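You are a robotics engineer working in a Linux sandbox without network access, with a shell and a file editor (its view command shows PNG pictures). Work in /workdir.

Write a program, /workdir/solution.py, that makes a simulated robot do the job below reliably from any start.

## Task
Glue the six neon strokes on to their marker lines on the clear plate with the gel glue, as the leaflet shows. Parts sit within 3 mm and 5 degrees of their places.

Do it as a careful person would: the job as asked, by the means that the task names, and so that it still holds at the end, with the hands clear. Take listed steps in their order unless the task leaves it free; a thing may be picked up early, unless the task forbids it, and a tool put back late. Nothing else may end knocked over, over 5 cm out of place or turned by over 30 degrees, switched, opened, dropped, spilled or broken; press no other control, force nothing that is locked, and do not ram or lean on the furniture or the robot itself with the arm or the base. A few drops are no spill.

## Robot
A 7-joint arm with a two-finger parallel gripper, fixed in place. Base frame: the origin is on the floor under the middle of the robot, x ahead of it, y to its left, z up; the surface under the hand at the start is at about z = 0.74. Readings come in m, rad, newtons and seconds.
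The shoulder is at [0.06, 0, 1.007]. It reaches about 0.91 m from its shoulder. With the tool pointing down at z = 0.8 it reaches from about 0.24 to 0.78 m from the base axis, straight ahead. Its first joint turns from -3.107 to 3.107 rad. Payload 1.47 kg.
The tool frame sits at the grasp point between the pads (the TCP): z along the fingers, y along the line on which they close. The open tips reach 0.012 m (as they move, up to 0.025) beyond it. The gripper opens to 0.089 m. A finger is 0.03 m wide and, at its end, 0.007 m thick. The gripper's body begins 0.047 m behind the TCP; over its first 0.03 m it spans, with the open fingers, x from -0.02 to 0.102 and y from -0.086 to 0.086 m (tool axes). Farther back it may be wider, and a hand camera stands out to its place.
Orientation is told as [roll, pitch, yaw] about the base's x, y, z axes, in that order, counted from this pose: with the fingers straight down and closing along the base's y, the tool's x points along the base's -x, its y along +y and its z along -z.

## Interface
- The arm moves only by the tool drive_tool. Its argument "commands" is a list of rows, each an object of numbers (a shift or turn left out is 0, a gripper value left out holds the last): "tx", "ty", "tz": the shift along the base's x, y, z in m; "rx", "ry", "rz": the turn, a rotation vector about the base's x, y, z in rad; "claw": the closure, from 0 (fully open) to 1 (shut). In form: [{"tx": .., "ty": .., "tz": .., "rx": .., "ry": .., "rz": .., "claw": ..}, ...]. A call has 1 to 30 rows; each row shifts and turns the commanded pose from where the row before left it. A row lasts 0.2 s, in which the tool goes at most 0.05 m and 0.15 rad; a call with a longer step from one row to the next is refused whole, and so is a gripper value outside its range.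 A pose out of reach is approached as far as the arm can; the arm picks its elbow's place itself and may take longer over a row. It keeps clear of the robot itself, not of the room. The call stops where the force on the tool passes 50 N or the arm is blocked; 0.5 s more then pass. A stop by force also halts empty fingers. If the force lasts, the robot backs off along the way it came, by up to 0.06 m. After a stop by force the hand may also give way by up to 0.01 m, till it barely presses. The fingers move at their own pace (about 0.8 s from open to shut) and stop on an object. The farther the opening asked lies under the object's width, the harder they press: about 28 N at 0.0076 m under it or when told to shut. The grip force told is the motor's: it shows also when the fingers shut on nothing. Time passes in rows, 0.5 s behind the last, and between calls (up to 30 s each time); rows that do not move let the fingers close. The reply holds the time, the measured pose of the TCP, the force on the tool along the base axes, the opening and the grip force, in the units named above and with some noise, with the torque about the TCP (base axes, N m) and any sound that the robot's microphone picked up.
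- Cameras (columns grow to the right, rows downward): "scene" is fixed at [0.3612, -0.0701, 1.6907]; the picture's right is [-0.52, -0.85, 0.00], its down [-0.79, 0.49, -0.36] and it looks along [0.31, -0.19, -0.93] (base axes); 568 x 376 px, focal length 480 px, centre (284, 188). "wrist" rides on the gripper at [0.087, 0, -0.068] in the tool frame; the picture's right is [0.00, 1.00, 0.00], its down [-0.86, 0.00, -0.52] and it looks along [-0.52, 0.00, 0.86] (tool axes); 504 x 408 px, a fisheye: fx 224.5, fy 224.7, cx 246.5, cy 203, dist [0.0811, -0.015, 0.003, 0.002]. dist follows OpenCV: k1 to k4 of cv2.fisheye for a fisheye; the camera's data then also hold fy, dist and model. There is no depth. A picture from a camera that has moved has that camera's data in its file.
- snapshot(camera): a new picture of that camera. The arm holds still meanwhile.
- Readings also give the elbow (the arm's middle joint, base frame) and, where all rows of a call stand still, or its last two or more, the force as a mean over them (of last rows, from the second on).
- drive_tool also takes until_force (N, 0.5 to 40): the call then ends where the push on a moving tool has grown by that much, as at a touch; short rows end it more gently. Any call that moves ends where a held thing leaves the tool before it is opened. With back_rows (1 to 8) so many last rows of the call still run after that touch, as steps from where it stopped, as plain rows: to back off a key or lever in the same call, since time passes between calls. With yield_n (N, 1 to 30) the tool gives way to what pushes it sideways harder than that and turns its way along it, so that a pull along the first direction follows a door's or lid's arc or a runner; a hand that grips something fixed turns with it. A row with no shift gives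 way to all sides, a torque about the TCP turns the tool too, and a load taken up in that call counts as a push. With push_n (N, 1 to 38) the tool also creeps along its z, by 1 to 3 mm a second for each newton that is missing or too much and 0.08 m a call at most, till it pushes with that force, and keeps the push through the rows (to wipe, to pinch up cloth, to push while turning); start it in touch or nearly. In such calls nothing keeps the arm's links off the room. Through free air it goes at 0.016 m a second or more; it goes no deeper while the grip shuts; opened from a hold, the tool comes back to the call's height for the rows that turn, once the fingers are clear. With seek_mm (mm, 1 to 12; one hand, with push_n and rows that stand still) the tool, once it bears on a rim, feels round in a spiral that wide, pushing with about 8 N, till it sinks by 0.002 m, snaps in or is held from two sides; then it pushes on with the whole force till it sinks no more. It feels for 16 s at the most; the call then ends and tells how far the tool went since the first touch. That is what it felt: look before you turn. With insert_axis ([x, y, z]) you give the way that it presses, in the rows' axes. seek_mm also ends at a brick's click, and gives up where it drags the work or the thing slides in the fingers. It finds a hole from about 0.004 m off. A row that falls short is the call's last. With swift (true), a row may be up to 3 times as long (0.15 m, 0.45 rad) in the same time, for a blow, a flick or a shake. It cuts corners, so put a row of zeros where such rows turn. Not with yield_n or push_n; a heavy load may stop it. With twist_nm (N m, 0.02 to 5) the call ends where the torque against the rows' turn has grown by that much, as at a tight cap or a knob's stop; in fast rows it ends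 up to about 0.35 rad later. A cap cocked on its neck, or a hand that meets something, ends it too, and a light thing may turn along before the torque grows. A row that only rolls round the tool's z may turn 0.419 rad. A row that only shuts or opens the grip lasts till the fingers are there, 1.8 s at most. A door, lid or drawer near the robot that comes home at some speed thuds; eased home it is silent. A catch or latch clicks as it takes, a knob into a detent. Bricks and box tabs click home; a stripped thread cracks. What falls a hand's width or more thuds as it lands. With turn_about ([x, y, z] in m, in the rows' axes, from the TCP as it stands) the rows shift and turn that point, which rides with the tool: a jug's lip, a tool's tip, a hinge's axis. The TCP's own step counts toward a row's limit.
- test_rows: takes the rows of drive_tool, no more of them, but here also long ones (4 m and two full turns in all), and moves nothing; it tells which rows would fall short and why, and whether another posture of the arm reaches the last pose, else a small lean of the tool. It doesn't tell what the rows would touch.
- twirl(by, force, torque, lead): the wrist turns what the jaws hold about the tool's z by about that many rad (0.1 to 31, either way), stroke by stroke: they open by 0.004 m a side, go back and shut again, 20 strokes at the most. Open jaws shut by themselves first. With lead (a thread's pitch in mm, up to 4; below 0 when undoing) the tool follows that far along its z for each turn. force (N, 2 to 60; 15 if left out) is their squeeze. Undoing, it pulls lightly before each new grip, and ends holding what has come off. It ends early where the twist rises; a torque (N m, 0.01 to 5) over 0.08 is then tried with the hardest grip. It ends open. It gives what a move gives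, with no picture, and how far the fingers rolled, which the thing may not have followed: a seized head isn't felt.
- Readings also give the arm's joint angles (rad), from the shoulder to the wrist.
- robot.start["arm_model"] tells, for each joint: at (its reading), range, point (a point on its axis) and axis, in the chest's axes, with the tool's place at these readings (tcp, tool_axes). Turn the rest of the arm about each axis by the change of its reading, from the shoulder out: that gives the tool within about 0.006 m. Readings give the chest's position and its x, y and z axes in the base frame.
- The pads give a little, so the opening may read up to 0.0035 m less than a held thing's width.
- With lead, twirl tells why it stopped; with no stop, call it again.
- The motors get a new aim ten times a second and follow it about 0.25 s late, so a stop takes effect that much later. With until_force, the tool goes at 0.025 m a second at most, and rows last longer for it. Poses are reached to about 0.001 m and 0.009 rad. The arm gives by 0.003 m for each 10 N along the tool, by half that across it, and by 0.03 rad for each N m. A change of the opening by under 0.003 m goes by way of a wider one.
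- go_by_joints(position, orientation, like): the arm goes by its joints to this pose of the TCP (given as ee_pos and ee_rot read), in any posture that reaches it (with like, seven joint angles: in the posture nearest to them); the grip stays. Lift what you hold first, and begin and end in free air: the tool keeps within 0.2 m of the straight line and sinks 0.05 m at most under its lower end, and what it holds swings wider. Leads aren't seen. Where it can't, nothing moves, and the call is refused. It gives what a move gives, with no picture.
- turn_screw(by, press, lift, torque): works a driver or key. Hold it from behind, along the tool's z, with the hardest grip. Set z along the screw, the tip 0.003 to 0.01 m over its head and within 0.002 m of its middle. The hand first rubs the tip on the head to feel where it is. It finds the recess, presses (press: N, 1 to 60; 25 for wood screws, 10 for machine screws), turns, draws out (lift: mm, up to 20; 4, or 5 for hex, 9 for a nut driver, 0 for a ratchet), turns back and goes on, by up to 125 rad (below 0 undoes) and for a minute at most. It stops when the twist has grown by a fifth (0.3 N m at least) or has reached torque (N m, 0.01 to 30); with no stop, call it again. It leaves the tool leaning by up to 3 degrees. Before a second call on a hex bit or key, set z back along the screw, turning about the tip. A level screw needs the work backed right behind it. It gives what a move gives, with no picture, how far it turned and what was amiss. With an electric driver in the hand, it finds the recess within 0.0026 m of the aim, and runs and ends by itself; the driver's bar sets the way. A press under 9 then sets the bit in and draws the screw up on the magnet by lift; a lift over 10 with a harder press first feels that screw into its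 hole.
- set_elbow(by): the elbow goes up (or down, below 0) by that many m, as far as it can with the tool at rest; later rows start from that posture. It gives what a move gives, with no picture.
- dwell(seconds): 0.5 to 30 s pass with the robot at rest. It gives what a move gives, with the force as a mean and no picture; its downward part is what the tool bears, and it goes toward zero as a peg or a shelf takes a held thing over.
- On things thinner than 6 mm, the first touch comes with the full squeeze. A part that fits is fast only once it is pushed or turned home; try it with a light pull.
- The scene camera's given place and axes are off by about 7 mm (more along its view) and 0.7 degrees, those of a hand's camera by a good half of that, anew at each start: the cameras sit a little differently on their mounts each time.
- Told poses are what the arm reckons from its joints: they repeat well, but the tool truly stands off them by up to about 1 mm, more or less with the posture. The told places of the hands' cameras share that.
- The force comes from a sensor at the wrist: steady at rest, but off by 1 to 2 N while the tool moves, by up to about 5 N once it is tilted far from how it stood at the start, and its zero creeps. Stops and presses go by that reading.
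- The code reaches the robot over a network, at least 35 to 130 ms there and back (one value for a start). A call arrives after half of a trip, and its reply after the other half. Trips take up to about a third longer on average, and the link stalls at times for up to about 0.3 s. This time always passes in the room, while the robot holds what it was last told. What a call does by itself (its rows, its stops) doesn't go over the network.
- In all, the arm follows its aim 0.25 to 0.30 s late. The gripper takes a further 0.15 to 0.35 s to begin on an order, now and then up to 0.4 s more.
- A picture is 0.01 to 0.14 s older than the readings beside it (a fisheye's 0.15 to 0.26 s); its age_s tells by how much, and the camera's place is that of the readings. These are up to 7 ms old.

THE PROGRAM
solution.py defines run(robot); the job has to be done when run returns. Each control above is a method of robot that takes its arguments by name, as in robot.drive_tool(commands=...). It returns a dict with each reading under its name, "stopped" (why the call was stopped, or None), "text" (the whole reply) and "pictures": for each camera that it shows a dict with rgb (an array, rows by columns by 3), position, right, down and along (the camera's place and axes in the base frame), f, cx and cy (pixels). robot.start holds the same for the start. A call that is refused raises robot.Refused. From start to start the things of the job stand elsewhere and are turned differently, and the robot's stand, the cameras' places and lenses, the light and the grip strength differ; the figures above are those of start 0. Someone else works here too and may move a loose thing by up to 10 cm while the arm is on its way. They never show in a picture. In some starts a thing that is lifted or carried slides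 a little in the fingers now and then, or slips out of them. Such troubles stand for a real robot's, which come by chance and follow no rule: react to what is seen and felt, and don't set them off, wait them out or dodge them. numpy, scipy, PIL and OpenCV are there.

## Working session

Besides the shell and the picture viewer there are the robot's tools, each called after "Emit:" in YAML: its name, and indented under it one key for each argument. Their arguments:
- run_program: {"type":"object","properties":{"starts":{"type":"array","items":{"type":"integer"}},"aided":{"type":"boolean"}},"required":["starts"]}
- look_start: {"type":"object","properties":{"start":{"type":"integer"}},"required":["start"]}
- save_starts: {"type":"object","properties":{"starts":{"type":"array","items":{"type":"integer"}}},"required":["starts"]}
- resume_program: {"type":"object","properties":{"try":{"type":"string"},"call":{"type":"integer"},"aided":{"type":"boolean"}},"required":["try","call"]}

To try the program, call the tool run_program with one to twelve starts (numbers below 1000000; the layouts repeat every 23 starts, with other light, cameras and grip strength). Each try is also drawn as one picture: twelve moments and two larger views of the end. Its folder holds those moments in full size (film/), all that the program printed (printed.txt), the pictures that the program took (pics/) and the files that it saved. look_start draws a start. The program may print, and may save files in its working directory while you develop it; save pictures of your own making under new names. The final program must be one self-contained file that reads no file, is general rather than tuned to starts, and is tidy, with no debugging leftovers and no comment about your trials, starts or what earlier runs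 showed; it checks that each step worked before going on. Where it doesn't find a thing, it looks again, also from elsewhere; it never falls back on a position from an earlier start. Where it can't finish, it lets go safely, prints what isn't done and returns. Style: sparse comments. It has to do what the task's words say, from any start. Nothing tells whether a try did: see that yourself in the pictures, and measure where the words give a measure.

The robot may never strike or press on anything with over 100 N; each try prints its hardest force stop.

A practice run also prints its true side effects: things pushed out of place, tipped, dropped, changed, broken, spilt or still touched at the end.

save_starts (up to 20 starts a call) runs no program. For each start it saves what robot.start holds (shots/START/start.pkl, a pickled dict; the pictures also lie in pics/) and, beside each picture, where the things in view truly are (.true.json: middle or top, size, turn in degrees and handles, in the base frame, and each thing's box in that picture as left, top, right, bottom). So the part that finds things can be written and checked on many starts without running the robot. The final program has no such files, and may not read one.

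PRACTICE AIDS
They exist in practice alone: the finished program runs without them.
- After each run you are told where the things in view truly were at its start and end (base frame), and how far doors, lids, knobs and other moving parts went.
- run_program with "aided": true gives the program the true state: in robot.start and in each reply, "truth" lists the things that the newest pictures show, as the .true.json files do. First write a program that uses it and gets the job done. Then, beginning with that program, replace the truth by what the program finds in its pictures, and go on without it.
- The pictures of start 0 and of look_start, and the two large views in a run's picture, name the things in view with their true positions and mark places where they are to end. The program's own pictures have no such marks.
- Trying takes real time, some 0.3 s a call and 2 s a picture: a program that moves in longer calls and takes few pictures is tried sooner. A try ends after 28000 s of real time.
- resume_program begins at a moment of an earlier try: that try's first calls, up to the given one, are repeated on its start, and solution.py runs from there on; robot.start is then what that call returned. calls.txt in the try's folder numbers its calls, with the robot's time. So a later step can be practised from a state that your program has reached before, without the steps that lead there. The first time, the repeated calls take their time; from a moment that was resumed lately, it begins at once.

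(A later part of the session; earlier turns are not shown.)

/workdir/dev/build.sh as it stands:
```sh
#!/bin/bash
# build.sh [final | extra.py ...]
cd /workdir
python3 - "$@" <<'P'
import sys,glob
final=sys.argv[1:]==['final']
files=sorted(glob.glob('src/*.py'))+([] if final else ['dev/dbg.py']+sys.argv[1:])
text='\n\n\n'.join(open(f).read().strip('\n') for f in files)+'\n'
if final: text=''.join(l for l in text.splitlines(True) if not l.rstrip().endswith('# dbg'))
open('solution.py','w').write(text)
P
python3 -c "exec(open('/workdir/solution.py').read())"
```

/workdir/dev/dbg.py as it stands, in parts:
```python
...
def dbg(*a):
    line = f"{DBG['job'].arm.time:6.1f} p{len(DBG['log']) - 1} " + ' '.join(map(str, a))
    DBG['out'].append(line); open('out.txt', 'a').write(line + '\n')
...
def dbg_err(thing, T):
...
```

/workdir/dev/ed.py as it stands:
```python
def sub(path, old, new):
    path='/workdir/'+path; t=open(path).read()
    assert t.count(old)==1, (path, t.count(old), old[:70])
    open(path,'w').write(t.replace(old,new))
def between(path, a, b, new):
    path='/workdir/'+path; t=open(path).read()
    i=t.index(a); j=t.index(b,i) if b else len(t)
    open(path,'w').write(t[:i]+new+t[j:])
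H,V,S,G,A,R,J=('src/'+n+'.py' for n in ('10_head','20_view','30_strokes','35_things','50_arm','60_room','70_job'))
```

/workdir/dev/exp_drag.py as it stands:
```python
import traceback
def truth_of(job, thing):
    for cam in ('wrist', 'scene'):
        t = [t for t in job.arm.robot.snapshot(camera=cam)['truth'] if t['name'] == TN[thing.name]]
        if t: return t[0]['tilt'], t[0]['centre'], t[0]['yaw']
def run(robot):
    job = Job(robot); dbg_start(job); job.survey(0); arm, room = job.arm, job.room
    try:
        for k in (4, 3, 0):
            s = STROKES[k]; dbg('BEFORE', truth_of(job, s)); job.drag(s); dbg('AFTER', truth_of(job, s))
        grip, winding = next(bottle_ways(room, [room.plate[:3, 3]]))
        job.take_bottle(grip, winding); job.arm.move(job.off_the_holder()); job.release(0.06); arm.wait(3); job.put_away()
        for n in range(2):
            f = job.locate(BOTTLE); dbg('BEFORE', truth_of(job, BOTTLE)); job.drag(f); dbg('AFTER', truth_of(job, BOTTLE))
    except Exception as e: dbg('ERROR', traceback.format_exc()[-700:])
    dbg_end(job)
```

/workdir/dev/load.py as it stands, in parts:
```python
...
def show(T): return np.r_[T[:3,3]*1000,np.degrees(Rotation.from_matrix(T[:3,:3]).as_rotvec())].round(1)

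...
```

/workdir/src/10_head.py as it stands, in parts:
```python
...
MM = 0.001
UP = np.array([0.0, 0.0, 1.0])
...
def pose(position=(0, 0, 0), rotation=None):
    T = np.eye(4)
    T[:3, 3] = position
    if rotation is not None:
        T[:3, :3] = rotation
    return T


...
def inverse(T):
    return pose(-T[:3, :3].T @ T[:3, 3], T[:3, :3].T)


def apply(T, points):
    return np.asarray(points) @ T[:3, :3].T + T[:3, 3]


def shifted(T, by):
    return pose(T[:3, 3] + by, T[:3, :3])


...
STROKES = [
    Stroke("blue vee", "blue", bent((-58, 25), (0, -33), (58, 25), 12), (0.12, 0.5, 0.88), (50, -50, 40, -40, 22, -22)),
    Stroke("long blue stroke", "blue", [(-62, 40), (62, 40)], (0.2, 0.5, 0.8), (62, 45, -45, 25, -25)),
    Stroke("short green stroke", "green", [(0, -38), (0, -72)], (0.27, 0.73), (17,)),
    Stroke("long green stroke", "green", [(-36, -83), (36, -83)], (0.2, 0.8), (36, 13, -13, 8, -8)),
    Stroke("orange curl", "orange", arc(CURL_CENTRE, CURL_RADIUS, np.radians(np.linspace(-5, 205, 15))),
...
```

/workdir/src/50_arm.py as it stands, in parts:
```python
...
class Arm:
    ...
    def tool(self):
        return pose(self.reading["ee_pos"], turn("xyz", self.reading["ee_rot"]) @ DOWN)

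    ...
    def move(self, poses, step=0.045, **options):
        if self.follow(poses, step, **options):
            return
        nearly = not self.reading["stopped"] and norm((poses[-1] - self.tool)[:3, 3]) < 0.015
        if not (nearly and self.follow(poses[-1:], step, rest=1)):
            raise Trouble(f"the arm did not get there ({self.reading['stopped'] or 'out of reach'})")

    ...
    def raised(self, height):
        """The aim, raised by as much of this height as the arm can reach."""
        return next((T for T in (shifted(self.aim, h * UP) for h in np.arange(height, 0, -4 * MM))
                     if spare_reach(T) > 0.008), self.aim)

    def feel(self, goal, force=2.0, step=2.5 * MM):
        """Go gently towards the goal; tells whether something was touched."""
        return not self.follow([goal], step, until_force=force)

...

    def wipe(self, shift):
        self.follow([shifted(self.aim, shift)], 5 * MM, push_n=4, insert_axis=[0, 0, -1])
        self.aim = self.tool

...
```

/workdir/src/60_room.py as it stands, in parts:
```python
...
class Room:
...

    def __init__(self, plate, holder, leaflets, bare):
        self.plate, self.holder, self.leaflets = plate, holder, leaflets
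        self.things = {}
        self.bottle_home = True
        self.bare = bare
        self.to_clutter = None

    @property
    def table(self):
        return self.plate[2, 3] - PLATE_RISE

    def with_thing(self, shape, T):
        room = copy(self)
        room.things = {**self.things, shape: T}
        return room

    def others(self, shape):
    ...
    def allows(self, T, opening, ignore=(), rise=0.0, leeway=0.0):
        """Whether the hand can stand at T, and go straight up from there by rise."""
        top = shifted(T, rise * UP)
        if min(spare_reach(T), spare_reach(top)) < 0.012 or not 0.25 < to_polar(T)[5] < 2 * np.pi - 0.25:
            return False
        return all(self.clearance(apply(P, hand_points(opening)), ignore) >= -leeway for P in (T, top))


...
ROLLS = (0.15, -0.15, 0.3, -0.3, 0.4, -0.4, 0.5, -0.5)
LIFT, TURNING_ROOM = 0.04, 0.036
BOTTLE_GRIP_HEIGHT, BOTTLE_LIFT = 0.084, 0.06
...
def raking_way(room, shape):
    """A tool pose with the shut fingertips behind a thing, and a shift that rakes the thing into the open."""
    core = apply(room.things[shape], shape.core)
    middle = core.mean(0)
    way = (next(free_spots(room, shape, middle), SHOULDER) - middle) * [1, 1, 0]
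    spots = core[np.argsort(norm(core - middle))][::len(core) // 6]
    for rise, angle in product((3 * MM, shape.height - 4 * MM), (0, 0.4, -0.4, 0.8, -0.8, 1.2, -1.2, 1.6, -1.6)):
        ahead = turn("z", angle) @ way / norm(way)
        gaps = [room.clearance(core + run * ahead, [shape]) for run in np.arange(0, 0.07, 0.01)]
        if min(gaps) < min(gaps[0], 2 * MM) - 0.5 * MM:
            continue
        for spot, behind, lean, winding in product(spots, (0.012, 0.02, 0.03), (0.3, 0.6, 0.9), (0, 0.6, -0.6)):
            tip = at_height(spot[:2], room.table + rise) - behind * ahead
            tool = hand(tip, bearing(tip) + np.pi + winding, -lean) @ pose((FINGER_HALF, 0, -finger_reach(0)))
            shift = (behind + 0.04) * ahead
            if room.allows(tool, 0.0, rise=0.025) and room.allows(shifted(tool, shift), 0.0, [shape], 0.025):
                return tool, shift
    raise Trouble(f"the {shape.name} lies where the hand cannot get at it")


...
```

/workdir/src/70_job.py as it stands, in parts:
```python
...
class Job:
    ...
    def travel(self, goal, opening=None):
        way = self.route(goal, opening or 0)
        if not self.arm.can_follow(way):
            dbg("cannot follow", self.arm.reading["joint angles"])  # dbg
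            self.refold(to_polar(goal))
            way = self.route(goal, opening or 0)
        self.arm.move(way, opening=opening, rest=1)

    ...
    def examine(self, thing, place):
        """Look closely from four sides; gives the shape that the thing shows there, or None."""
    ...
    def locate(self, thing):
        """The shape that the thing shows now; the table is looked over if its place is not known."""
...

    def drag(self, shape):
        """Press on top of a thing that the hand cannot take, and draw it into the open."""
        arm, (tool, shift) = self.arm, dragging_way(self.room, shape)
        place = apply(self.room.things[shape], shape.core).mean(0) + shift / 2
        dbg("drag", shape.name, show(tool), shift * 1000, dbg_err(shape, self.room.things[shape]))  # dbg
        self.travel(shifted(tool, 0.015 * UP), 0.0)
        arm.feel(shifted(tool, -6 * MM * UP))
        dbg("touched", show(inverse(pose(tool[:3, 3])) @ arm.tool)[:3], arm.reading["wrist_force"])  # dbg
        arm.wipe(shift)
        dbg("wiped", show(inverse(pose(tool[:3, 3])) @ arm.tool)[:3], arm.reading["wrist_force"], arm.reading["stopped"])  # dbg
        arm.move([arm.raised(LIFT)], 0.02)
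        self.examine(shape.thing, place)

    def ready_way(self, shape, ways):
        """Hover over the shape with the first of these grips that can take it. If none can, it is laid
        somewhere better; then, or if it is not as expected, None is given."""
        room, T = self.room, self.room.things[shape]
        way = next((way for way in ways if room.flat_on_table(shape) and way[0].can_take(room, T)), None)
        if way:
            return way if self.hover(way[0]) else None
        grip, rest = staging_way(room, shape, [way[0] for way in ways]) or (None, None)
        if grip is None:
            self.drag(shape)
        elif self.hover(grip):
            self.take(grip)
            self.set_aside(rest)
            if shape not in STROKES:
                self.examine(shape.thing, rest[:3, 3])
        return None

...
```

```bash
cd /workdir; python3 - <<'E'
exec(open('/workdir/dev/ed.py').read())
between(J,'    def drag(self, shape):','    def ready_way(','''    def rake(self, shape):
        """Draw a thing that the hand cannot take into the open."""
        arm, (tool, shift) = self.arm, raking_way(self.room, shape)
        place = apply(self.room.things[shape], shape.core).mean(0) + shift / 2
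        dbg("rake", shape.name, show(tool), shift * 1000, dbg_err(shape, self.room.things[shape]))  # dbg
        self.travel(shifted(tool, RAKE_RISE * UP), 0.0)
        arm.feel(tool, force=3, step=4 * MM)
        dbg("touched", show(inverse(pose(tool[:3, 3])) @ arm.tool)[:3], arm.reading["wrist_force"])  # dbg
        arm.feel(shifted(arm.aim, shift), force=6, step=5 * MM)
        dbg("raked", show(inverse(pose(tool[:3, 3])) @ arm.tool)[:3], arm.reading["wrist_force"], arm.reading["stopped"])  # dbg
        arm.move([arm.raised(LIFT)], 0.02)
        self.examine(shape.thing, place)

''')
s=open(J).read().replace('self.drag(','self.rake('); open(J,'w').write(s)
between(A,'    def wipe(self, shift):','    @property\n    def contorted','')
sub(R,'LIFT, TURNING_ROOM = 0.04, 0.036','LIFT, RAKE_RISE, TURNING_ROOM = 0.04, 0.025, 0.036')
sub(R,'room.allows(tool, 0.0, rise=0.025) and room.allows(shifted(tool, shift), 0.0, [shape], 0.025)','room.allows(tool, 0.0, rise=RAKE_RISE) and room.allows(shifted(tool, shift), 0.0, [shape])')
s=open('dev/exp_drag.py').read().replace('job.drag(','job.rake(').replace("for k in (4, 3, 0):\n            s = STROKES[k]; dbg('BEFORE', truth_of(job, s)); job.rake(s); dbg('AFTER', truth_of(job, s))","for k in (4, 3, 3, 0):\n            s = STROKES[k]; dbg('BEFORE', truth_of(job, s)); job.rake(job.locate(s)); dbg('AFTER', truth_of(job, s))"); open('dev/exp_drag.py','w').write(s)
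E
grep -n "wipe\|drag" src/*.py; dev/build.sh dev/exp_drag.py
```

```text
(no output)
```

Emit:
run_program:
  starts: [108,1]
  aided: true

```text
start 108: the program ran to its end; ended at 318 s after 192 calls; force stops 0; side effects: none; picture: runs/040_start108/film.png
truly, at the start (base frame, m): blue neon vee middle [0.736, 0.151, 0.748], turned -158.0 degrees; long blue neon stroke middle [0.454, 0.142, 0.748], turned -1.0 degrees; short green neon stroke middle [0.439, -0.168, 0.748], turned -162.0 degrees; long green neon stroke middle [0.411, 0.006, 0.748], turned 150.0 degrees; orange neon curl middle [0.778, 0.044, 0.748], turned 73.0 degrees; pink neon hook middle [0.634, -0.392, 0.748], turned -124.0 degrees; marked clear plate middle [0.62, -0.08, 0.745], turned -90.0 degrees; new module middle [0.57, 0.375, 0.749], turned -84.0 degrees
truly, at the end (base frame, m): blue neon vee middle [0.713, 0.152, 0.748], turned 170.0 degrees; long blue neon stroke middle [0.454, 0.142, 0.748], turned -1.0 degrees; short green neon stroke middle [0.439, -0.168, 0.748], turned -162.0 degrees; long green neon stroke middle [0.437, -0.067, 0.744], turned 127.0 degrees; orange neon curl middle [0.757, 0.067, 0.748], turned 3.0 degrees; pink neon hook middle [0.634, -0.392, 0.748], turned -124.0 degrees; marked clear plate middle [0.62, -0.08, 0.745], turned -90.0 degrees; gel glue bottle middle [0.796, -0.28, 0.753], turned -3.0 degrees

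start 1: the program ran to its end; ended at 313 s after 189 calls; force stops 0; side effects: none; picture: runs/040_start1/film.png
truly, at the start (base frame, m): blue neon vee middle [0.734, 0.098, 0.748], turned 23.0 degrees; long blue neon stroke middle [0.884, -0.039, 0.748], turned -104.0 degrees; short green neon stroke middle [0.557, -0.001, 0.748], turned 132.0 degrees; long green neon stroke middle [0.54, -0.266, 0.748], turned 64.0 degrees; orange neon curl middle [0.706, 0.216, 0.748], turned -75.0 degrees; pink neon hook middle [0.707, -0.296, 0.748], turned -122.0 degrees; marked clear plate middle [0.72, -0.13, 0.745], turned -90.0 degrees; gel glue bottle middle [0.835, -0.325, 0.8], turned -90.0 degrees
truly, at the end (base frame, m): blue neon vee middle [0.695, 0.106, 0.748], turned 22.0 degrees; long blue neon stroke middle [0.884, -0.039, 0.748], turned -104.0 degrees; short green neon stroke middle [0.557, -0.001, 0.748], turned 132.0 degrees; orange neon curl middle [0.701, 0.214, 0.748], turned -77.0 degrees; pink neon hook middle [0.7, -0.298, 0.748], turned -111.0 degrees; gel glue bottle middle [0.647, -0.253, 0.753], turned 96.0 degrees; marked clear plate middle [0.72, -0.13, 0.745], turned -90.0 degrees; cocktail sign leaflet middle [1.019, -0.13, 0.873], turned -90.0 degrees
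```

```bash
cd /workdir; for s in 108 1; do grep -E "BEFORE|AFTER|rake|touched|ERROR|seen" runs/040_start$s/out.txt | cut -c1-200; echo; done
```

```text
  44.8 p9 BEFORE (0, [0.778, 0.044, 0.748], 73.0)
  44.8 p9 rake orange curl [ 794.1    7.8  770.5 -142.6  -45.6  -68.9] [-64.71  26.69   0.  ] err [0.5 1.3 0.2] -0 tilt 0
  54.6 p9 touched [-0.6 -0.4 -0.1] [1.2, -1.7, -2.2]
  58.0 p9 raked [-65.5  26.2  -0.4] [1.1, -1.8, -2.3] None
  76.9 p13 seen Stroke err [-0.   0.7  0.8] -0 tilt 0
  76.9 p13 AFTER (0, [0.757, 0.067, 0.748], 3.0)
  76.9 p13 BEFORE (0, [0.411, 0.006, 0.748], 150.0)
  76.9 p13 rake long green stroke [ 409.1   29.9  771.5 -162.9  -57.1  -24.6] [ 22.98 -55.43   0.  ] err [0.3 1.1 0.2] -0 tilt 0
  89.4 p13 touched [-0.1 -1.9  0.4] [0.4, -0.3, -0.9]
  92.4 p13 raked [ 21.8 -56.4   0.2] [0.3, -0.4, -0.9] None
 109.7 p17 seen Fallen err [-0.9  0.1  0.3] tilt 90
 116.1 p17 AFTER (90, [0.399, -0.019, 0.744], 137.0)
 116.1 p17 BEFORE (90, [0.399, -0.019, 0.744], 137.0)
 116.1 p17 rake long green stroke [ 366.7   19.1  771.5 -163.7  -55.1  -24.7] [ 52.11 -46.74   0.  ] err [-0.9  0.1  0.3] tilt 90
 126.4 p17 touched [ 0.3 -0.1 -0.3] [0.0, -0.5, -1.1]
 129.8 p17 raked [ 51.9 -45.7  -0.7] [0.0, -0.3, -0.6] None
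 147.2 p21 seen Fallen err [-0.2  0.7  0.4] tilt 90
 147.2 p21 AFTER (90, [0.437, -0.067, 0.744], 127.0)
 147.2 p21 BEFORE (0, [0.736, 0.151, 0.748], -158.0)
 147.2 p21 rake blue vee [721.  125.  771.5 171.  -35.3  25.8] [-51.81   4.43   0.  ] err [0.  0.5 0.2] 0 tilt 0
 156.4 p21 touched [-0.5  0.3 -0.5] [-0.1, 0.1, 0.5]
 159.2 p21 raked [-52.    4.7   0.5] [-0.1, 0.6, 0.3] None
 176.9 p25 seen Stroke err [-0.1  0.7  1.2] -0 tilt 0
 185.0 p25 AFTER (0, [0.713, 0.152, 0.748], 170.0)
 239.8 p36 seen Fallen err [1.2 1.5 0.1] tilt 90
 239.8 p36 BEFORE (90, [0.807, -0.221, 0.753], 174.0)
 239.8 p36 rake glue bottle [ 803.4 -157.4  788.9 -150.7  -30.5  -72.8] [ -1.24 -69.99   0.  ] err [1.2 1.5 0.1] tilt 90
 249.3 p36 touched [ 1.3 -1.2  2.9] [0.3, -1.0, -1.7]
 252.8 p36 raked [ -0.1 -71.1   2.5] [0.5, -1.4, -1.4] None
 272.3 p40 seen Fallen err [0.5 1.9 1.1] tilt 90
 277.9 p40 AFTER (90, [0.796, -0.257, 0.753], -9.0)
 277.9 p40 BEFORE (90, [0.796, -0.257, 0.753], -9.0)
 277.9 p40 rake glue bottle [ 803.2 -191.3  788.9  132.4  -60.7   64. ] [-28.37 -43.58   0.  ] err [0.5 1.9 1.1] tilt 90
 286.4 p40 touched [-0.7  0.2 -1.1] [0.0, 0.3, 2.0]
 289.2 p40 raked [-28.8 -44.7  -1.3] [-0.4, 0.6, 1.9] None
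 311.7 p44 seen Fallen err [ 0.6  0.9 -0.2] tilt 90
 317.8 p44 AFTER (90, [0.796, -0.28, 0.753], -3.0)

  40.1 p9 BEFORE (0, [0.706, 0.216, 0.748], -75.0)
  40.1 p9 rake orange curl [733.  233.3 771.9 166.3 -22.4  51.4] [-46.75 -37.61   0.  ] err [ 0.6 -0.7 -0.2] -0 tilt 0
  50.8 p9 touched [ 0.7 -0.4  9.6] [0.0, 0.6, 0.0]
  52.9 p9 raked [-18.6 -16.   12.7] [0.1, -0.1, 3.6] stopped in row 7: the force on the tool changed by as much as was asked; the commanded pose now lies on the row's line, as far along as the tool go
  71.1 p13 seen Stroke err [-0.1 -0.3  0. ] 0 tilt 0
  80.3 p13 AFTER (0, [0.701, 0.214, 0.748], -77.0)
  80.3 p13 BEFORE (0, [0.54, -0.266, 0.748], 64.0)
  80.3 p13 rake long green stroke [ 557.2 -270.4  771.1  168.6  -42.9   25.5] [-51.94   2.46   0.  ] err [-0.9 -0.5 -0.2] -0 tilt 0
  90.7 p13 touched [ 0.1 -0.3 -0.6] [0.0, -0.2, -0.4]
  93.6 p13 raked [-51.8   2.1  -1.1] [0.2, 0.1, 0.3] None
 112.2 p17 seen Fallen err [-0.4 -0.3  0.3] tilt 90
 118.4 p17 AFTER (90, [0.5, -0.247, 0.744], 51.0)
 118.4 p17 BEFORE (90, [0.5, -0.247, 0.744], 51.0)
 118.4 p17 rake long green stroke [ 525.3 -254.5  771.1  168.5  -43.1   25.5] [-58.85  11.67   0.  ] err [-0.4 -0.3  0.3] tilt 90
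 126.7 p17 touched [ 1.   0.7 -0.3] [0.4, -0.3, 0.1]
 129.7 p17 raked [-58.1  12.4  -0.4] [0.5, 0.5, 0.0] None
 148.7 p21 seen Fallen err [-0.3 -0.  -0.3] tilt 90
 148.7 p21 AFTER (90, [0.457, -0.226, 0.744], 59.0)
 148.7 p21 BEFORE (0, [0.734, 0.098, 0.748], 23.0)
 148.7 p21 rake blue vee [ 780.4   95.9  771.1 -176.5  -11.7  -26.7] [-57.16 -18.25   0.  ] err [ 0.2 -0.7 -0.2] -0 tilt 0
 159.8 p21 touched [ 1.1 -0.9 -0.2] [-0.2, 0.0, 0.2]
 162.8 p21 raked [-57.1 -18.5  -0.7] [0.0, -0.4, -0.2] None
 181.7 p25 seen Stroke err [ 0.6 -0.1  0.3] -0 tilt 0
 181.7 p25 AFTER (0, [0.695, 0.106, 0.748], 22.0)
 234.1 p36 seen Fallen err [-0.8 -0.5  0.6] tilt 90
 240.6 p36 BEFORE (90, [0.792, -0.264, 0.753], 81.0)
 240.6 p36 rake glue bottle [ 824.  -264.1  771.9  164.5  -27.6   50.9] [-69.99  -1.16   0.  ] err [-0.8 -0.5  0.6] tilt 90
 249.4 p36 touched [ 0.7 -0.2  4.5] [0.3, -0.1, 0.5]
 252.9 p36 raked [-69.9  -1.3   4.9] [0.3, 0.0, 0.1] None
 272.3 p40 seen Fallen err [-0.3  0.   0.8] tilt 88
 279.4 p40 AFTER (88, [0.72, -0.26, 0.753], 56.0)
 279.4 p40 BEFORE (88, [0.72, -0.26, 0.753], 56.0)
 279.4 p40 rake glue bottle [ 756.5 -272.6  771.9  163.3  -30.8   50.5] [-66.06  23.14   0.  ] err [-0.3  0.   0.8] tilt 88
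 289.0 p40 touched [0.9 0.1 0.7] [0.5, 0.0, 2.8]
 292.4 p40 raked [-65.6  23.4   0.7] [0.9, -0.2, 2.9] None
 312.2 p44 seen Fallen err [ 0.3 -0.1 -0.7] tilt 90
 312.2 p44 AFTER (90, [0.647, -0.253, 0.753], 96.0)
```

```bash
cd /workdir; dev/build.sh
```

```text
(no output)
```

Emit:
run_program:
  starts: [112,113,114,115,116,117,118,119,120,121,103,111]
  aided: true

```text
start 112: the program ran to its end; ended at 737 s after 474 calls; force stops 0; side effects: none; picture: runs/041_start112/film.png
truly, at the start (base frame, m): blue neon vee middle [0.631, 0.021, 0.748], turned 83.0 degrees; long blue neon stroke middle [0.724, 0.056, 0.748], turned -70.0 degrees; short green neon stroke middle [0.327, -0.438, 0.748], turned -1.0 degrees; long green neon stroke middle [0.609, -0.393, 0.748], turned -167.0 degrees; orange neon curl middle [0.534, -0.045, 0.748], turned -122.0 degrees; pink neon hook middle [0.529, -0.497, 0.748], turned 159.0 degrees; marked clear plate middle [0.57, -0.23, 0.745], turned -90.0 degrees
truly, at the end (base frame, m): blue neon vee middle [0.568, -0.231, 0.755], turned -90.0 degrees; long blue neon stroke middle [0.611, -0.231, 0.755], turned -90.0 degrees; short green neon stroke middle [0.515, -0.231, 0.756], turned 90.0 degrees; long green neon stroke middle [0.486, -0.23, 0.755], turned -90.0 degrees; orange neon curl middle [0.63, -0.173, 0.755], turned -90.0 degrees; pink neon hook middle [0.639, -0.268, 0.755], turned -90.0 degrees; marked clear plate middle [0.57, -0.23, 0.745], turned -90.0 degrees; gel glue bottle middle [0.684, -0.425, 0.8], turned -91.0 degrees; cocktail sign leaflet middle [0.869, -0.23, 0.873], turned -90.0 degrees
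the fingers met something at the blue vee; trying again

start 113: the program ran to its end; ended at 990 s after 697 calls; force stops 0; side effects: none; picture: runs/041_start113/film.png
truly, at the start (base frame, m): blue neon vee middle [0.579, 0.237, 0.748], turned -96.0 degrees; long blue neon stroke middle [0.45, 0.166, 0.748], turned 26.0 degrees; short green neon stroke middle [0.432, 0.041, 0.748], turned 39.0 degrees; long green neon stroke middle [0.569, -0.314, 0.748], turned -55.0 degrees; orange neon curl middle [0.782, 0.261, 0.748], turned 119.0 degrees; pink neon hook middle [0.476, -0.317, 0.748], turned 6.0 degrees; gel glue bottle middle [0.685, -0.225, 0.8], turned -90.0 degrees; marked clear plate middle [0.57, -0.03, 0.745], turned -90.0 degrees
truly, at the end (base frame, m): blue neon vee middle [0.568, -0.029, 0.755], turned -90.0 degrees; long blue neon stroke middle [0.61, -0.03, 0.755], turned -90.0 degrees; short green neon stroke middle [0.513, -0.03, 0.755], turned 90.0 degrees; long green neon stroke middle [0.487, -0.029, 0.755], turned -90.0 degrees; orange neon curl middle [0.631, 0.028, 0.755], turned -91.0 degrees; pink neon hook middle [0.638, -0.067, 0.755], turned -90.0 degrees; marked clear plate middle [0.57, -0.03, 0.745], turned -90.0 degrees; gel glue bottle middle [0.684, -0.226, 0.8], turned 132.0 degrees; cocktail sign leaflet middle [0.841, -0.087, 0.873], turned -90.0 degrees
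the arm did not get there (stopped in row 9: the held thing left the tool; the commanded pose is now the measured one); trying again
the arm did not get there (stopped in row 13: the held thing left the tool; the commanded pose is now the measured one); trying again
the arm did not get there (stopped in row 11: the held thing left the tool; the commanded pose is now the measured one); trying again

start 114: the program ran to its end; ended at 630 s after 396 calls; force stops 0; side effects: none; picture: runs/041_start114/film.png
truly, at the start (base frame, m): blue neon vee middle [0.579, 0.155, 0.748], turned 165.0 degrees; long blue neon stroke middle [0.413, 0.058, 0.748], turned -26.0 degrees; short green neon stroke middle [0.516, -0.355, 0.748], turned 13.0 degrees; long green neon stroke middle [0.417, -0.296, 0.748], turned -159.0 degrees; orange neon curl middle [0.592, 0.05, 0.748], turned -37.0 degrees; pink neon hook middle [0.595, -0.357, 0.748], turned -111.0 degrees; marked clear plate middle [0.57, -0.13, 0.745], turned -90.0 degrees
truly, at the end (base frame, m): blue neon vee middle [0.569, -0.129, 0.755], turned -91.0 degrees; long blue neon stroke middle [0.61, -0.129, 0.755], turned -90.0 degrees; short green neon stroke middle [0.515, -0.13, 0.755], turned 89.0 degrees; long green neon stroke middle [0.486, -0.128, 0.755], turned -91.0 degrees; orange neon curl middle [0.63, -0.072, 0.755], turned -91.0 degrees; pink neon hook middle [0.637, -0.168, 0.755], turned -90.0 degrees; marked clear plate middle [0.57, -0.13, 0.745], turned -90.0 degrees; gel glue bottle middle [0.685, -0.326, 0.8], turned -90.0 degrees; cocktail sign leaflet middle [0.838, -0.045, 0.873], turned -97.0 degrees

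start 115: the program ran to its end; ended at 633 s after 433 calls; force stops 0; side effects: none; picture: runs/041_start115/film.png
truly, at the start (base frame, m): blue neon vee middle [0.751, -0.003, 0.748], turned -22.0 degrees; long blue neon stroke middle [0.555, -0.016, 0.748], turned 54.0 degrees; short green neon stroke middle [0.632, -0.115, 0.748], turned 154.0 degrees; long green neon stroke middle [0.518, -0.435, 0.748], turned 108.0 degrees; orange neon curl middle [0.709, -0.112, 0.748], turned -132.0 degrees; pink neon hook middle [0.55, -0.613, 0.748], turned 150.0 degrees; marked clear plate middle [0.62, -0.28, 0.745], turned -90.0 degrees
truly, at the end (base frame, m): blue neon vee middle [0.618, -0.281, 0.755], turned -90.0 degrees; long blue neon stroke middle [0.661, -0.281, 0.756], turned 89.0 degrees; short green neon stroke middle [0.566, -0.28, 0.755], turned 90.0 degrees; long green neon stroke middle [0.537, -0.28, 0.755], turned 90.0 degrees; orange neon curl middle [0.681, -0.222, 0.755], turned -90.0 degrees; pink neon hook middle [0.689, -0.318, 0.755], turned -90.0 degrees; marked clear plate middle [0.621, -0.28, 0.745], turned -90.0 degrees; gel glue bottle middle [0.735, -0.476, 0.8], turned -89.0 degrees

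start 116: the program ran to its end; ended at 634 s after 414 calls; force stops 0; side effects: none; picture: runs/041_start116/film.png
truly, at the start (base frame, m): blue neon vee middle [0.734, 0.098, 0.748], turned 23.0 degrees; long blue neon stroke middle [0.884, -0.039, 0.748], turned -104.0 degrees; short green neon stroke middle [0.557, -0.001, 0.748], turned 132.0 degrees; long green neon stroke middle [0.54, -0.266, 0.748], turned 64.0 degrees; orange neon curl middle [0.706, 0.216, 0.748], turned -75.0 degrees; pink neon hook middle [0.707, -0.295, 0.748], turned -122.0 degrees
truly, at the end (base frame, m): blue neon vee middle [0.718, -0.131, 0.755], turned -90.0 degrees; long blue neon stroke middle [0.761, -0.132, 0.755], turned -90.0 degrees; short green neon stroke middle [0.665, -0.13, 0.755], turned 90.0 degrees; long green neon stroke middle [0.638, -0.129, 0.756], turned 90.0 degrees; orange neon curl middle [0.78, -0.073, 0.755], turned -90.0 degrees; pink neon hook middle [0.79, -0.167, 0.755], turned -90.0 degrees; marked clear plate middle [0.72, -0.13, 0.745], turned -90.0 degrees; gel glue bottle middle [0.834, -0.324, 0.8], turned -85.0 degrees

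start 117: the program ran to its end; ended at 974 s after 649 calls; force stops 0; side effects: none; picture: runs/041_start117/film.png
truly, at the start (base frame, m): blue neon vee middle [0.683, 0.091, 0.748], turned 148.0 degrees; long blue neon stroke middle [0.464, 0.025, 0.748], turned -80.0 degrees; short green neon stroke middle [0.465, -0.401, 0.748], turned -41.0 degrees; long green neon stroke middle [0.713, -0.223, 0.748], turned 76.0 degrees; orange neon curl middle [0.705, -0.02, 0.748], turned 92.0 degrees; pink neon hook middle [0.608, -0.427, 0.748], turned 27.0 degrees; marked clear plate middle [0.57, -0.18, 0.745], turned -90.0 degrees; gel glue bottle middle [0.685, -0.375, 0.8], turned -90.0 degrees
truly, at the end (base frame, m): blue neon vee middle [0.568, -0.179, 0.755], turned -90.0 degrees; long blue neon stroke middle [0.611, -0.18, 0.755], turned -90.0 degrees; short green neon stroke middle [0.517, -0.179, 0.755], turned -90.0 degrees; long green neon stroke middle [0.488, -0.181, 0.755], turned 90.0 degrees; orange neon curl middle [0.63, -0.122, 0.755], turned -91.0 degrees; pink neon hook middle [0.639, -0.218, 0.756], turned -91.0 degrees; marked clear plate middle [0.571, -0.18, 0.745], turned -90.0 degrees; gel glue bottle middle [0.686, -0.375, 0.8], turned -94.0 degrees; cocktail sign leaflet middle [0.86, -0.204, 0.873], turned -88.0 degrees
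the fingers did not close on the orange curl; trying again
the arm did not get there (stopped in row 14: the held thing left the tool; the commanded pose is now the measured one); trying again
the arm did not get there (stopped in row 14: the held thing left the tool; the commanded pose is now the measured one); trying again
the arm did not get there (stopped in row 9: the held thing left the tool; the commanded pose is now the measured one); trying again

start 118: the program ran to its end; ended at 757 s after 507 calls; force stops 0; side effects: none; picture: runs/041_start118/film.png
truly, at the start (base frame, m): blue neon vee middle [0.534, 0.034, 0.748], turned -55.0 degrees; long blue neon stroke middle [0.374, -0.029, 0.748], turned 79.0 degrees; short green neon stroke middle [0.544, -0.068, 0.748], turned -152.0 degrees; long green neon stroke middle [0.633, -0.464, 0.748], turned -75.0 degrees; orange neon curl middle [0.684, 0.012, 0.748], turned -63.0 degrees; pink neon hook middle [0.553, -0.497, 0.748], turned -34.0 degrees; new module middle [0.52, 0.225, 0.749], turned -84.0 degrees; scrap tray middle [0.645, 0.185, 0.752], turned -90.0 degrees; arrow sign board middle [0.57, 0.415, 0.763], turned -90.0 degrees
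truly, at the end (base frame, m): blue neon vee middle [0.568, -0.23, 0.755], turned -90.0 degrees; long blue neon stroke middle [0.61, -0.23, 0.755], turned 90.0 degrees; short green neon stroke middle [0.515, -0.23, 0.755], turned -90.0 degrees; long green neon stroke middle [0.487, -0.23, 0.755], turned -90.0 degrees; orange neon curl middle [0.629, -0.172, 0.756], turned -91.0 degrees; pink neon hook middle [0.639, -0.267, 0.755], turned -90.0 degrees; marked clear plate middle [0.57, -0.23, 0.745], turned -90.0 degrees; gel glue bottle middle [0.685, -0.426, 0.8], turned -90.0 degrees; cocktail sign leaflet middle [0.839, -0.259, 0.873], turned -89.0 degrees
the fingers did not close on the pink hook; trying again

start 119: the program ran to its end; ended at 1160 s after 835 calls; force stops 0; side effects: none; picture: runs/041_start119/film.png
truly, at the start (base frame, m): blue neon vee middle [0.64, 0.157, 0.748], turned -96.0 degrees; long blue neon stroke middle [0.408, 0.112, 0.748], turned -98.0 degrees; short green neon stroke middle [0.431, -0.224, 0.748], turned 68.0 degrees; long green neon stroke middle [0.405, -0.057, 0.748], turned 64.0 degrees; orange neon curl middle [0.723, 0.171, 0.748], turned -25.0 degrees; pink neon hook middle [0.736, -0.055, 0.748], turned 91.0 degrees; marked clear plate middle [0.57, -0.08, 0.745], turned -90.0 degrees; gel glue bottle middle [0.685, -0.275, 0.8], turned -90.0 degrees; new module middle [0.52, 0.375, 0.749], turned -84.0 degrees; scrap tray middle [0.645, 0.335, 0.752], turned -90.0 degrees
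truly, at the end (base frame, m): blue neon vee middle [0.568, -0.081, 0.755], turned -90.0 degrees; long blue neon stroke middle [0.61, -0.078, 0.755], turned -90.0 degrees; short green neon stroke middle [0.515, -0.079, 0.755], turned 90.0 degrees; long green neon stroke middle [0.487, -0.078, 0.755], turned 90.0 degrees; orange neon curl middle [0.63, -0.021, 0.756], turned -91.0 degrees; pink neon hook middle [0.638, -0.116, 0.755], turned -90.0 degrees; marked clear plate middle [0.57, -0.079, 0.745], turned -90.0 degrees; gel glue bottle middle [0.686, -0.274, 0.8], turned -86.0 degrees; cocktail sign leaflet middle [0.869, -0.08, 0.873], turned -90.0 degrees
the blue vee has slid in the fingers; trying again
the blue vee slipped out of the fingers; trying again
the arm did not get there (stopped in row 8: the held thing left the tool; the commanded pose is now the measured one); trying again
the arm did not get there (stopped in row 14: the held thing left the tool; the commanded pose is now the measured one); trying again
the arm did not get there (stopped in row 3: the held thing left the tool; the commanded pose is now the measured one); trying again
the arm did not get there (stopped in row 8: the held thing left the tool; the commanded pose is now the measured one); trying again

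start 120: the program ran to its end; ended at 647 s after 410 calls; force stops 0; side effects: none; picture: runs/041_start120/film.png
truly, at the start (base frame, m): blue neon vee middle [0.626, 0.016, 0.748], turned 84.0 degrees; long blue neon stroke middle [0.37, -0.082, 0.748], turned -3.0 degrees; short green neon stroke middle [0.425, -0.178, 0.748], turned -116.0 degrees; long green neon stroke middle [0.708, -0.503, 0.748], turned -8.0 degrees; orange neon curl middle [0.701, 0.046, 0.748], turned -98.0 degrees; pink neon hook middle [0.416, -0.393, 0.748], turned 85.0 degrees; new module middle [0.57, 0.275, 0.749], turned -84.0 degrees
truly, at the end (base frame, m): blue neon vee middle [0.617, -0.179, 0.755], turned -90.0 degrees; long blue neon stroke middle [0.659, -0.179, 0.755], turned -90.0 degrees; short green neon stroke middle [0.566, -0.179, 0.756], turned -90.0 degrees; long green neon stroke middle [0.537, -0.18, 0.755], turned 90.0 degrees; orange neon curl middle [0.679, -0.122, 0.755], turned -89.0 degrees; pink neon hook middle [0.688, -0.217, 0.755], turned -90.0 degrees; marked clear plate middle [0.62, -0.179, 0.745], turned -90.0 degrees; gel glue bottle middle [0.736, -0.375, 0.8], turned -90.0 degrees

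start 121: the program ran to its end; ended at 697 s after 454 calls; force stops 0; side effects: none; picture: runs/041_start121/film.png
truly, at the start (base frame, m): blue neon vee middle [0.601, 0.115, 0.748], turned 159.0 degrees; long blue neon stroke middle [0.341, 0.055, 0.748], turned 152.0 degrees; short green neon stroke middle [0.405, -0.174, 0.748], turned 122.0 degrees; long green neon stroke middle [0.69, -0.403, 0.748], turned -24.0 degrees; orange neon curl middle [0.404, 0.194, 0.748], turned -62.0 degrees; pink neon hook middle [0.421, -0.258, 0.748], turned -96.0 degrees; new module middle [0.52, 0.375, 0.749], turned -84.0 degrees; scrap tray middle [0.645, 0.335, 0.752], turned -90.0 degrees; marked clear plate middle [0.57, -0.08, 0.745], turned -90.0 degrees
truly, at the end (base frame, m): blue neon vee middle [0.567, -0.079, 0.755], turned -90.0 degrees; long blue neon stroke middle [0.609, -0.079, 0.755], turned 90.0 degrees; short green neon stroke middle [0.514, -0.08, 0.755], turned 90.0 degrees; long green neon stroke middle [0.487, -0.079, 0.756], turned -90.0 degrees; orange neon curl middle [0.629, -0.022, 0.755], turned -90.0 degrees; pink neon hook middle [0.637, -0.117, 0.755], turned -90.0 degrees; marked clear plate middle [0.57, -0.079, 0.745], turned -90.0 degrees; gel glue bottle middle [0.686, -0.276, 0.8], turned -88.0 degrees; cocktail sign leaflet middle [0.843, -0.07, 0.873], turned -96.0 degrees
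the fingers did not close on the long blue stroke; trying again

start 103: the program ran to its end; ended at 844 s after 550 calls; force stops 0; side effects: none; picture: runs/041_start103/film.png
truly, at the start (base frame, m): blue neon vee middle [0.623, 0.076, 0.748], turned 177.0 degrees; long blue neon stroke middle [0.391, -0.084, 0.748], turned 133.0 degrees; short green neon stroke middle [0.565, -0.36, 0.748], turned 75.0 degrees; long green neon stroke middle [0.462, -0.282, 0.748], turned 33.0 degrees; orange neon curl middle [0.751, 0.152, 0.748], turned 84.0 degrees; pink neon hook middle [0.654, -0.275, 0.748], turned -178.0 degrees; gel glue bottle middle [0.735, -0.325, 0.8], turned -90.0 degrees
truly, at the end (base frame, m): blue neon vee middle [0.618, -0.131, 0.755], turned -90.0 degrees; long blue neon stroke middle [0.66, -0.13, 0.755], turned 90.0 degrees; short green neon stroke middle [0.565, -0.13, 0.755], turned 90.0 degrees; long green neon stroke middle [0.537, -0.13, 0.755], turned 90.0 degrees; orange neon curl middle [0.68, -0.073, 0.755], turned -90.0 degrees; pink neon hook middle [0.688, -0.167, 0.755], turned -90.0 degrees; marked clear plate middle [0.62, -0.13, 0.745], turned -90.0 degrees; gel glue bottle middle [0.735, -0.325, 0.8], turned -16.0 degrees; cocktail sign leaflet middle [0.873, -0.212, 0.873], turned -89.0 degrees
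the fingers did not close on the blue vee; trying again
the glue bottle is not in its holder; trying again
the arm did not get there (stopped in row 3: the held thing left the tool; the commanded pose is now the measured one); trying again

start 111: the program ran to its end; ended at 596 s after 409 calls; force stops 0; side effects: none; picture: runs/041_start111/film.png
truly, at the start (base frame, m): blue neon vee middle [0.596, 0.108, 0.748], turned 22.0 degrees; long blue neon stroke middle [0.311, -0.08, 0.748], turned 101.0 degrees; short green neon stroke middle [0.561, -0.32, 0.748], turned 170.0 degrees; long green neon stroke middle [0.335, -0.286, 0.748], turned -49.0 degrees; orange neon curl middle [0.754, 0.116, 0.748], turned 170.0 degrees; pink neon hook middle [0.732, -0.111, 0.748], turned -95.0 degrees; gel glue bottle middle [0.685, -0.325, 0.8], turned -90.0 degrees; marked clear plate middle [0.57, -0.13, 0.745], turned -90.0 degrees
truly, at the end (base frame, m): blue neon vee middle [0.568, -0.129, 0.755], turned -90.0 degrees; long blue neon stroke middle [0.61, -0.129, 0.755], turned 90.0 degrees; short green neon stroke middle [0.515, -0.13, 0.755], turned -90.0 degrees; long green neon stroke middle [0.487, -0.129, 0.755], turned -91.0 degrees; orange neon curl middle [0.631, -0.072, 0.755], turned -90.0 degrees; pink neon hook middle [0.64, -0.168, 0.755], turned -90.0 degrees; marked clear plate middle [0.571, -0.129, 0.745], turned -90.0 degrees; gel glue bottle middle [0.685, -0.325, 0.8], turned -91.0 degrees; cocktail sign leaflet middle [0.871, -0.163, 0.873], turned -90.0 degrees
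```

```bash
cd /workdir; python3 dev/sum.py 041 | cut -c1-230 | head -70; python3 dev/t51.py 041 | tail -12
```

```text
# 041_start103
  level 0.7473 0.747
    !  107.7 p17 TROUBLE the fingers did not close on the blue vee 
    !  111.1 p20 over blue vee 0.03 [-18. -0.7 -42.3] err [-46.8 15.4 0.3] -50 tilt 0 cost 0.0
  blue vee    age 50.0 [0. 0. 0.] 0.0 tilt 0 n0.1 n-1.3
    !  200.8 p29 hold glue bottle 0.67 [ 4.6 5.7 -24.3 2.1 -5.8 0. ] 0.0264 old err [ 0.2 -3.6 26.5] tilt 15 new err [0.3 0.4 1.9] tilt 15
    !  203.7 p30 hold glue bottle 0.96 [-0. 2.8 -4.3 2.2 0. 0. ] 0.0264 old err [-0.1 -0.4 2.6] tilt 19 new err [ 0. 0.6 -1.7] tilt 19
  long blue   sought age 48.1 [0. 0. 0.] 180.0 tilt 0 n-0.8 n-0.8
    !  279.1 p35 TROUBLE the glue bottle is not in its holder 
    !  302.8 p42 made out glue bottle 0.7 Fallen [ 590.3 -346.8 740.5 1.9 -0.3 172.5] 1
    !  318.5 p46 made out glue bottle 0.83 Fallen [ 591.8 -346.5 741.2 0.7 -0.1 171.6] 0
    !  318.5 p46 seen Fallen err [0.2 0.8 1. ] tilt 90
    !  363.7 p52 made out glue bottle 0.92 Fallen [ 435.2 -190.7 740.6 0.7 -0.7 90.3] 1
    !  363.7 p52 seen Fallen err [0.3 0.2 0. ] tilt 90
    !  377.9 p53 TROUBLE the arm did not get there (stopped in row 3: the held thing left the tool; the commanded pose is now the measured one) 
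    !  396.6 p60 made out glue bottle 0.76 Fallen [ 423.3 -193.6 739.3 4.1 -4.1 92. ] 5
    !  413.4 p64 made out glue bottle 0.89 Fallen [ 423.6 -193.2 741.5 0.5 -0.5 91.1] 1
    !  413.4 p64 seen Fallen err [0.9 0.8 1.1] tilt 90
  short gree  sought age 33.0 [0. 0. 0.] 180.0 tilt 0 n0.0 n-0.6
  long green  age 31.1 [0. 0. 0.] 180.0 tilt 0 n1.0 n0.0
  orange cur  r0/0.05 age 38.9 [0.6 0. 0. ] 0.0 tilt 0 n0.7 n-0.7
    !  840.3 p110 final short green stroke 0.67 [0.55 0.28] TRUE [0. 0. 0.] 180.0 tilt 0
  pink hook   r0/0.05 age 32.6 [0. 0.6 0. ] -1.0 tilt 0 n0.4 n-0.6
# 041_start111
  level 0.7466 0.7459
  blue vee    age 36.6 [0. 1. 0.] 0.0 tilt 0 n-0.1 n-1.5
    !  155.2 p23 hold glue bottle 0.82 [ 0. 0.2 -4.2 -0.2 0. 0. ] 0.0256 old err [-1.3 -0.3 3.2] tilt 0 new err [-1.3 0.1 -1. ] tilt 0
  long blue   age 36.8 [-1. 0. 0.] 180.0 tilt 0 n1.6 n0.7
  short gree  sought age 34.9 [ 0. -1. 0.] 0.0 tilt 0 n0.8 n-0.3
  long green  age 34.0 [0. 0. 0.] -1.0 tilt 0 n1.3 n0.1
    !  422.5 p53 hold glue bottle 0.77 [ 7.7 0.3 -22.6 0.2 -9.4 0. ] 0.0256 old err [-2.1 0.3 24.7] tilt 3 new err [-2.3 0.4 1.5] tilt 3
  orange cur  r0/0.05 age 35.3 [0.6 0. 0. ] 0.0 tilt 0 n0.5 n0.5
    !  593.0 p72 final long green stroke 0.88 [2.12 0.72] TRUE [-1. 0. 0.] -1.0 tilt 0
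  pink hook   age 33.2 [ 1. -0.4 0. ] 0.0 tilt 0 n0.9 n-0.4
# 041_start112
  level 0.7467 0.7458
    !  100.9 p17 TROUBLE the fingers met something at the blue vee 
    !  122.0 p24 made out blue vee 0.94 Stroke [659.7 -38.3 740.7 -0. 0.8 83.1] 1
    !  140.1 p28 made out blue vee 0.96 Stroke [659.7 -38.3 741. -0.1 -0.1 83.4] 0
    !  140.1 p28 twin 0 0.013 0.183 h 1.9
    !  140.1 p28 twin 180 0 0.171 h -0.6
    !  140.1 p28 seen Stroke err [-0.7 -0.3 1. ] -1 tilt 0
  blue vee    age 39.8 [-1. -1. 0.] 0.0 tilt 0 n0.8 n-0.0
  long blue   age 41.4 [1. 0. 0.] 0.0 tilt 0 n1.9 n0.9
  short gree  age 33.6 [0. 0. 1.] 180.0 tilt 1 n0.9 n-0.4
  long green  age 33.0 [-1. 1. 0.] 0.0 tilt 0 n2.4 n1.3
  orange cur  age 35.8 [0.6 0. 0. ] 0.0 tilt 0 n1.1 n-0.0
    !  733.7 p91 final long green stroke 0.59 [2.72 0.81] TRUE [-1. 0. 0.] 0.0 tilt 0
  pink hook   r0/0.05 age 35.6 [1. 0.6 0. ] 0.0 tilt 0 n-0.3 n-1.3
# 041_start113
  level 0.7467 0.7465
  blue vee    age 37.5 [0. 1. 0.] 0.0 tilt 0 n0.1 n-1.3
    !  169.7 p24 TROUBLE the arm did not get there (stopped in row 9: the held thing left the tool; the commanded pose is now the measured one) 
    !  193.3 p31 made out glue bottle 0.73 Fallen [ 619.4 -114.2 749.7 7.4 -2.8 125. ] 6
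    !  208.9 p35 made out glue bottle 0.89 Fallen [ 622.9 -115.5 746.2 0. -0. 120.9] 0
    !  208.9 p35 seen Fallen err [-1.2 0.1 -1. ] tilt 90
    !  263.5 p41 made out glue bottle 0.89 Fallen [ 508.6 -220.4 740.1 0.3 -0.3 89.9] 0
    !  263.5 p41 seen Fallen err [-0.5 -0.4 -0.3] tilt 90
  long blue   n0.7 n-6.2 age 37.0 [ 0. -0. 0.] 0.0 tilt 0 n0.5 n-0.5
  short gree  age 31.3 [-1. 0. 0.] 180.0 tilt 0 n1.0 n-0.5
  long green  age 32.6 [1. 1. 0.] 0.0 tilt 0 n0.4 n-0.8
    !  621.0 p81 TROUBLE the arm did not get there (stopped in row 13: the held thing left the tool; the commanded pose is now the measured one) 
    !  644.8 p88 made out glue bottle 0.69 Fallen [ 729.7 -112.4 742.6 8.9 -22.1 99.3] 21
    !  663.6 p92 made out glue bottle 0.85 Fallen [ 730. -115. 741.1 -0.1 0.1 84.6] 0
    !  663.6 p92 seen Fallen err [-0.5 -1.1 0.7] tilt 90
    !  715.0 p98 made out glue bottle 0.89 Fallen [ 575.5 -257.1 739.7 0.1 -0.1 87.1] 0
    !  715.0 p98 seen Fallen err [-1.3 -1. -0.6] tilt 90
    !  733.7 p99 TROUBLE the arm did not get there (stopped in row 11: the held thing left the tool; the commanded pose is now the measured one) 
    !  749.7 p106 made out glue bottle 0.5 Fallen [ 613.9 -314. 740.1 3.7 -3.7 85.4] 5
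    !  764.5 p110 made out glue bottle 0.93 Fallen [ 614.5 -316.4 739.4 -0.3 0.3 81.1] 0
 sd   [0.6 0.7 0.7 0.6 0.6 0.8 0.6 0.6 4.6]
long green stroke 12 
 mean [-0.2  0.2 -0.1 -0.   0.2  0.2  0.1 -0.3  3.8] 
 sd   [0.8 0.8 0.7 0.4 0.6 0.5 0.8 0.7 9.6]
    041_start115 [-0.1  1.1 -0.1  0.2  0.7 -0.8 -1.  -2.   0. ]
orange curl 12 
 mean [-0.5  0.1 -0.7 -0.1  0.3  0.5 -0.2  0.2  1.6] 
 sd   [0.8 0.8 0.7 0.7 0.4 0.7 0.7 0.5 3.1]
pink hook 12 
 mean [-0.  -0.   0.8 -0.1 -0.4  0.3  0.   0.1  6.7] 
 sd   [ 0.9  0.9  1.1  0.4  0.9  0.7  0.7  0.6 12.6]
    041_start116 [ 1.7 -0.   1.8 -0.3 -0.   1.2  1.4  1.5 34.4]
```

```bash
cd /workdir; python3 dev/sum.py 041 117 118 119 121 | grep -v "made out\|twin\|seen " | cut -c1-170
```

```text
# 041_start117
  level 0.7465 0.7452
  blue vee    r0/0.05 age 39.3 [0. 1. 0.] 0.0 tilt 0 n1.0 n0.1
  long blue   age 34.5 [1. 0. 0.] 0.0 tilt 0 n0.9 n-0.0
  short gree  age 29.3 [1. 0. 0.] 0.0 tilt 0 n0.9 n0.9
  long green  age 37.6 [ 0. -1. 0.] 180.0 tilt 0 n0.8 n-0.4
    !  432.6 p50 TROUBLE the fingers did not close on the orange curl 
    !  435.6 p53 over orange curl 0.07 [ 4.7 6.1 -38.3] err [ 4.3 -18.5 -0.7] -54 tilt 0 cost 3.28
    !  447.7 p56 hold glue bottle 0.9 [ 0. -0.2 -4.1 -0.2 -0. 0. ] 0.0257 old err [ 0. -0.4 2.2] tilt 0 new err [ 0. -0.4 -1.8] tilt 0
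    !  487.6 p61 TROUBLE the arm did not get there (stopped in row 14: the held thing left the tool; the commanded pose is now the measured one) 
    !  594.9 p80 TROUBLE the arm did not get there (stopped in row 14: the held thing left the tool; the commanded pose is now the measured one) 
    !  632.6 p91 turning 0.05 tilts [89. 17. 34. 38.] fall 0.0098
    !  684.9 p97 turning 0.05 tilts [180. 106. 17. 57.] fall 0.0037
  orange cur  age 34.3 [-0.4 -1. 0. ] -1.0 tilt 0 n0.2 n-0.8
  pink hook   r0/0.11 age 37.2 [ 0. -0.4 1. ] -1.0 tilt 1 n0.1 n-1.2
# 041_start118
  level 0.7477 0.7466
  blue vee    age 43.7 [1. 0. 0.] 0.0 tilt 0 n0.2 n-1.2
  long blue   age 39.2 [ 1. -1. 0.] 180.0 tilt 0 n0.8 n-0.1
  short gree  age 34.0 [ 0. -1. 0.] 0.0 tilt 0 n-0.0 n-1.1
  long green  age 32.2 [0. 0. 0.] 0.0 tilt 0 n0.0 n-1.0
  orange cur  age 30.9 [-0.4 0. 1. ] -1.0 tilt 0 n1.6 n0.5
    !  609.7 p69 TROUBLE the fingers did not close on the pink hook 
    !  613.0 p72 over pink hook 0.0 [0. 0. 0.] err [85.4 18.2 0.7] 12 tilt 0 cost 0.38
  pink hook   r0/0.05 age 36.8 [ 1. -0.4 0. ] 0.0 tilt 0 n0.6 n-0.1
# 041_start119
  level 0.7463 0.745
    !  112.2 p18 carry blue vee 2000 0.008 err [-1. -4.1 14.8] -0 tilt 23
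    !  112.2 p18 TROUBLE the blue vee has slid in the fingers 
    !  121.0 p21 TROUBLE the blue vee slipped out of the fingers 
    !  228.0 p40 TROUBLE the arm did not get there (stopped in row 8: the held thing left the tool; the commanded pose is now the measured one) 
    !  331.5 p59 TROUBLE the arm did not get there (stopped in row 14: the held thing left the tool; the commanded pose is now the measured one) 
  blue vee    age 35.6 n6.4 age 32.8 [ 0. -1. 0.] 0.0 tilt 0 n0.8 n-0.1
    !  558.3 p90 TROUBLE the arm did not get there (stopped in row 3: the held thing left the tool; the commanded pose is now the measured one) 
  long blue   age 38.1 [0. 1. 0.] 0.0 tilt 0 n1.2 n0.6
  short gree  age 33.6 [0. 1. 0.] 180.0 tilt 0 n-0.1 n-1.3
  long green  age 29.2 [0. 1. 0.] 180.0 tilt 0 n1.3 n0.2
  orange cur  age 33.0 [0.6 0. 1. ] -1.0 tilt 1 n-0.0 n-1.1
  pink hook   age 31.7 [0. 0.6 0. ] 0.0 tilt 1 n0.6 n-0.4
# 041_start121
  level 0.7473 0.7462
  blue vee    age 42.3 [0. 1. 0.] 0.0 tilt 0 n-0.2 n-1.2
    !  207.3 p27 TROUBLE the fingers did not close on the long blue stroke 
    !  215.5 p30 over long blue stroke 0.0 [0. 0. 0.] err [ 45.6 -65.9 0.3] -2 tilt 0 cost 0.0
  long blue   age 39.7 [-1. 0. 0.] 180.0 tilt 0 n-0.1 n-1.1
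  short gree  sought age 38.0 [-1. -1. 0.] 180.0 tilt 0 n1.4 n0.3
  long green  r0.16/0.16 age 40.9 [0. 0. 1.] 0.0 tilt 0 n0.6 n0.5
  orange cur  age 36.1 [ 0.6 -1. 0. ] 0.0 tilt 0 n1.1 n-0.0
  pink hook   age 30.7 [ 0. -0.4 0. ] 0.0 tilt 0 n0.9 n-0.3
```

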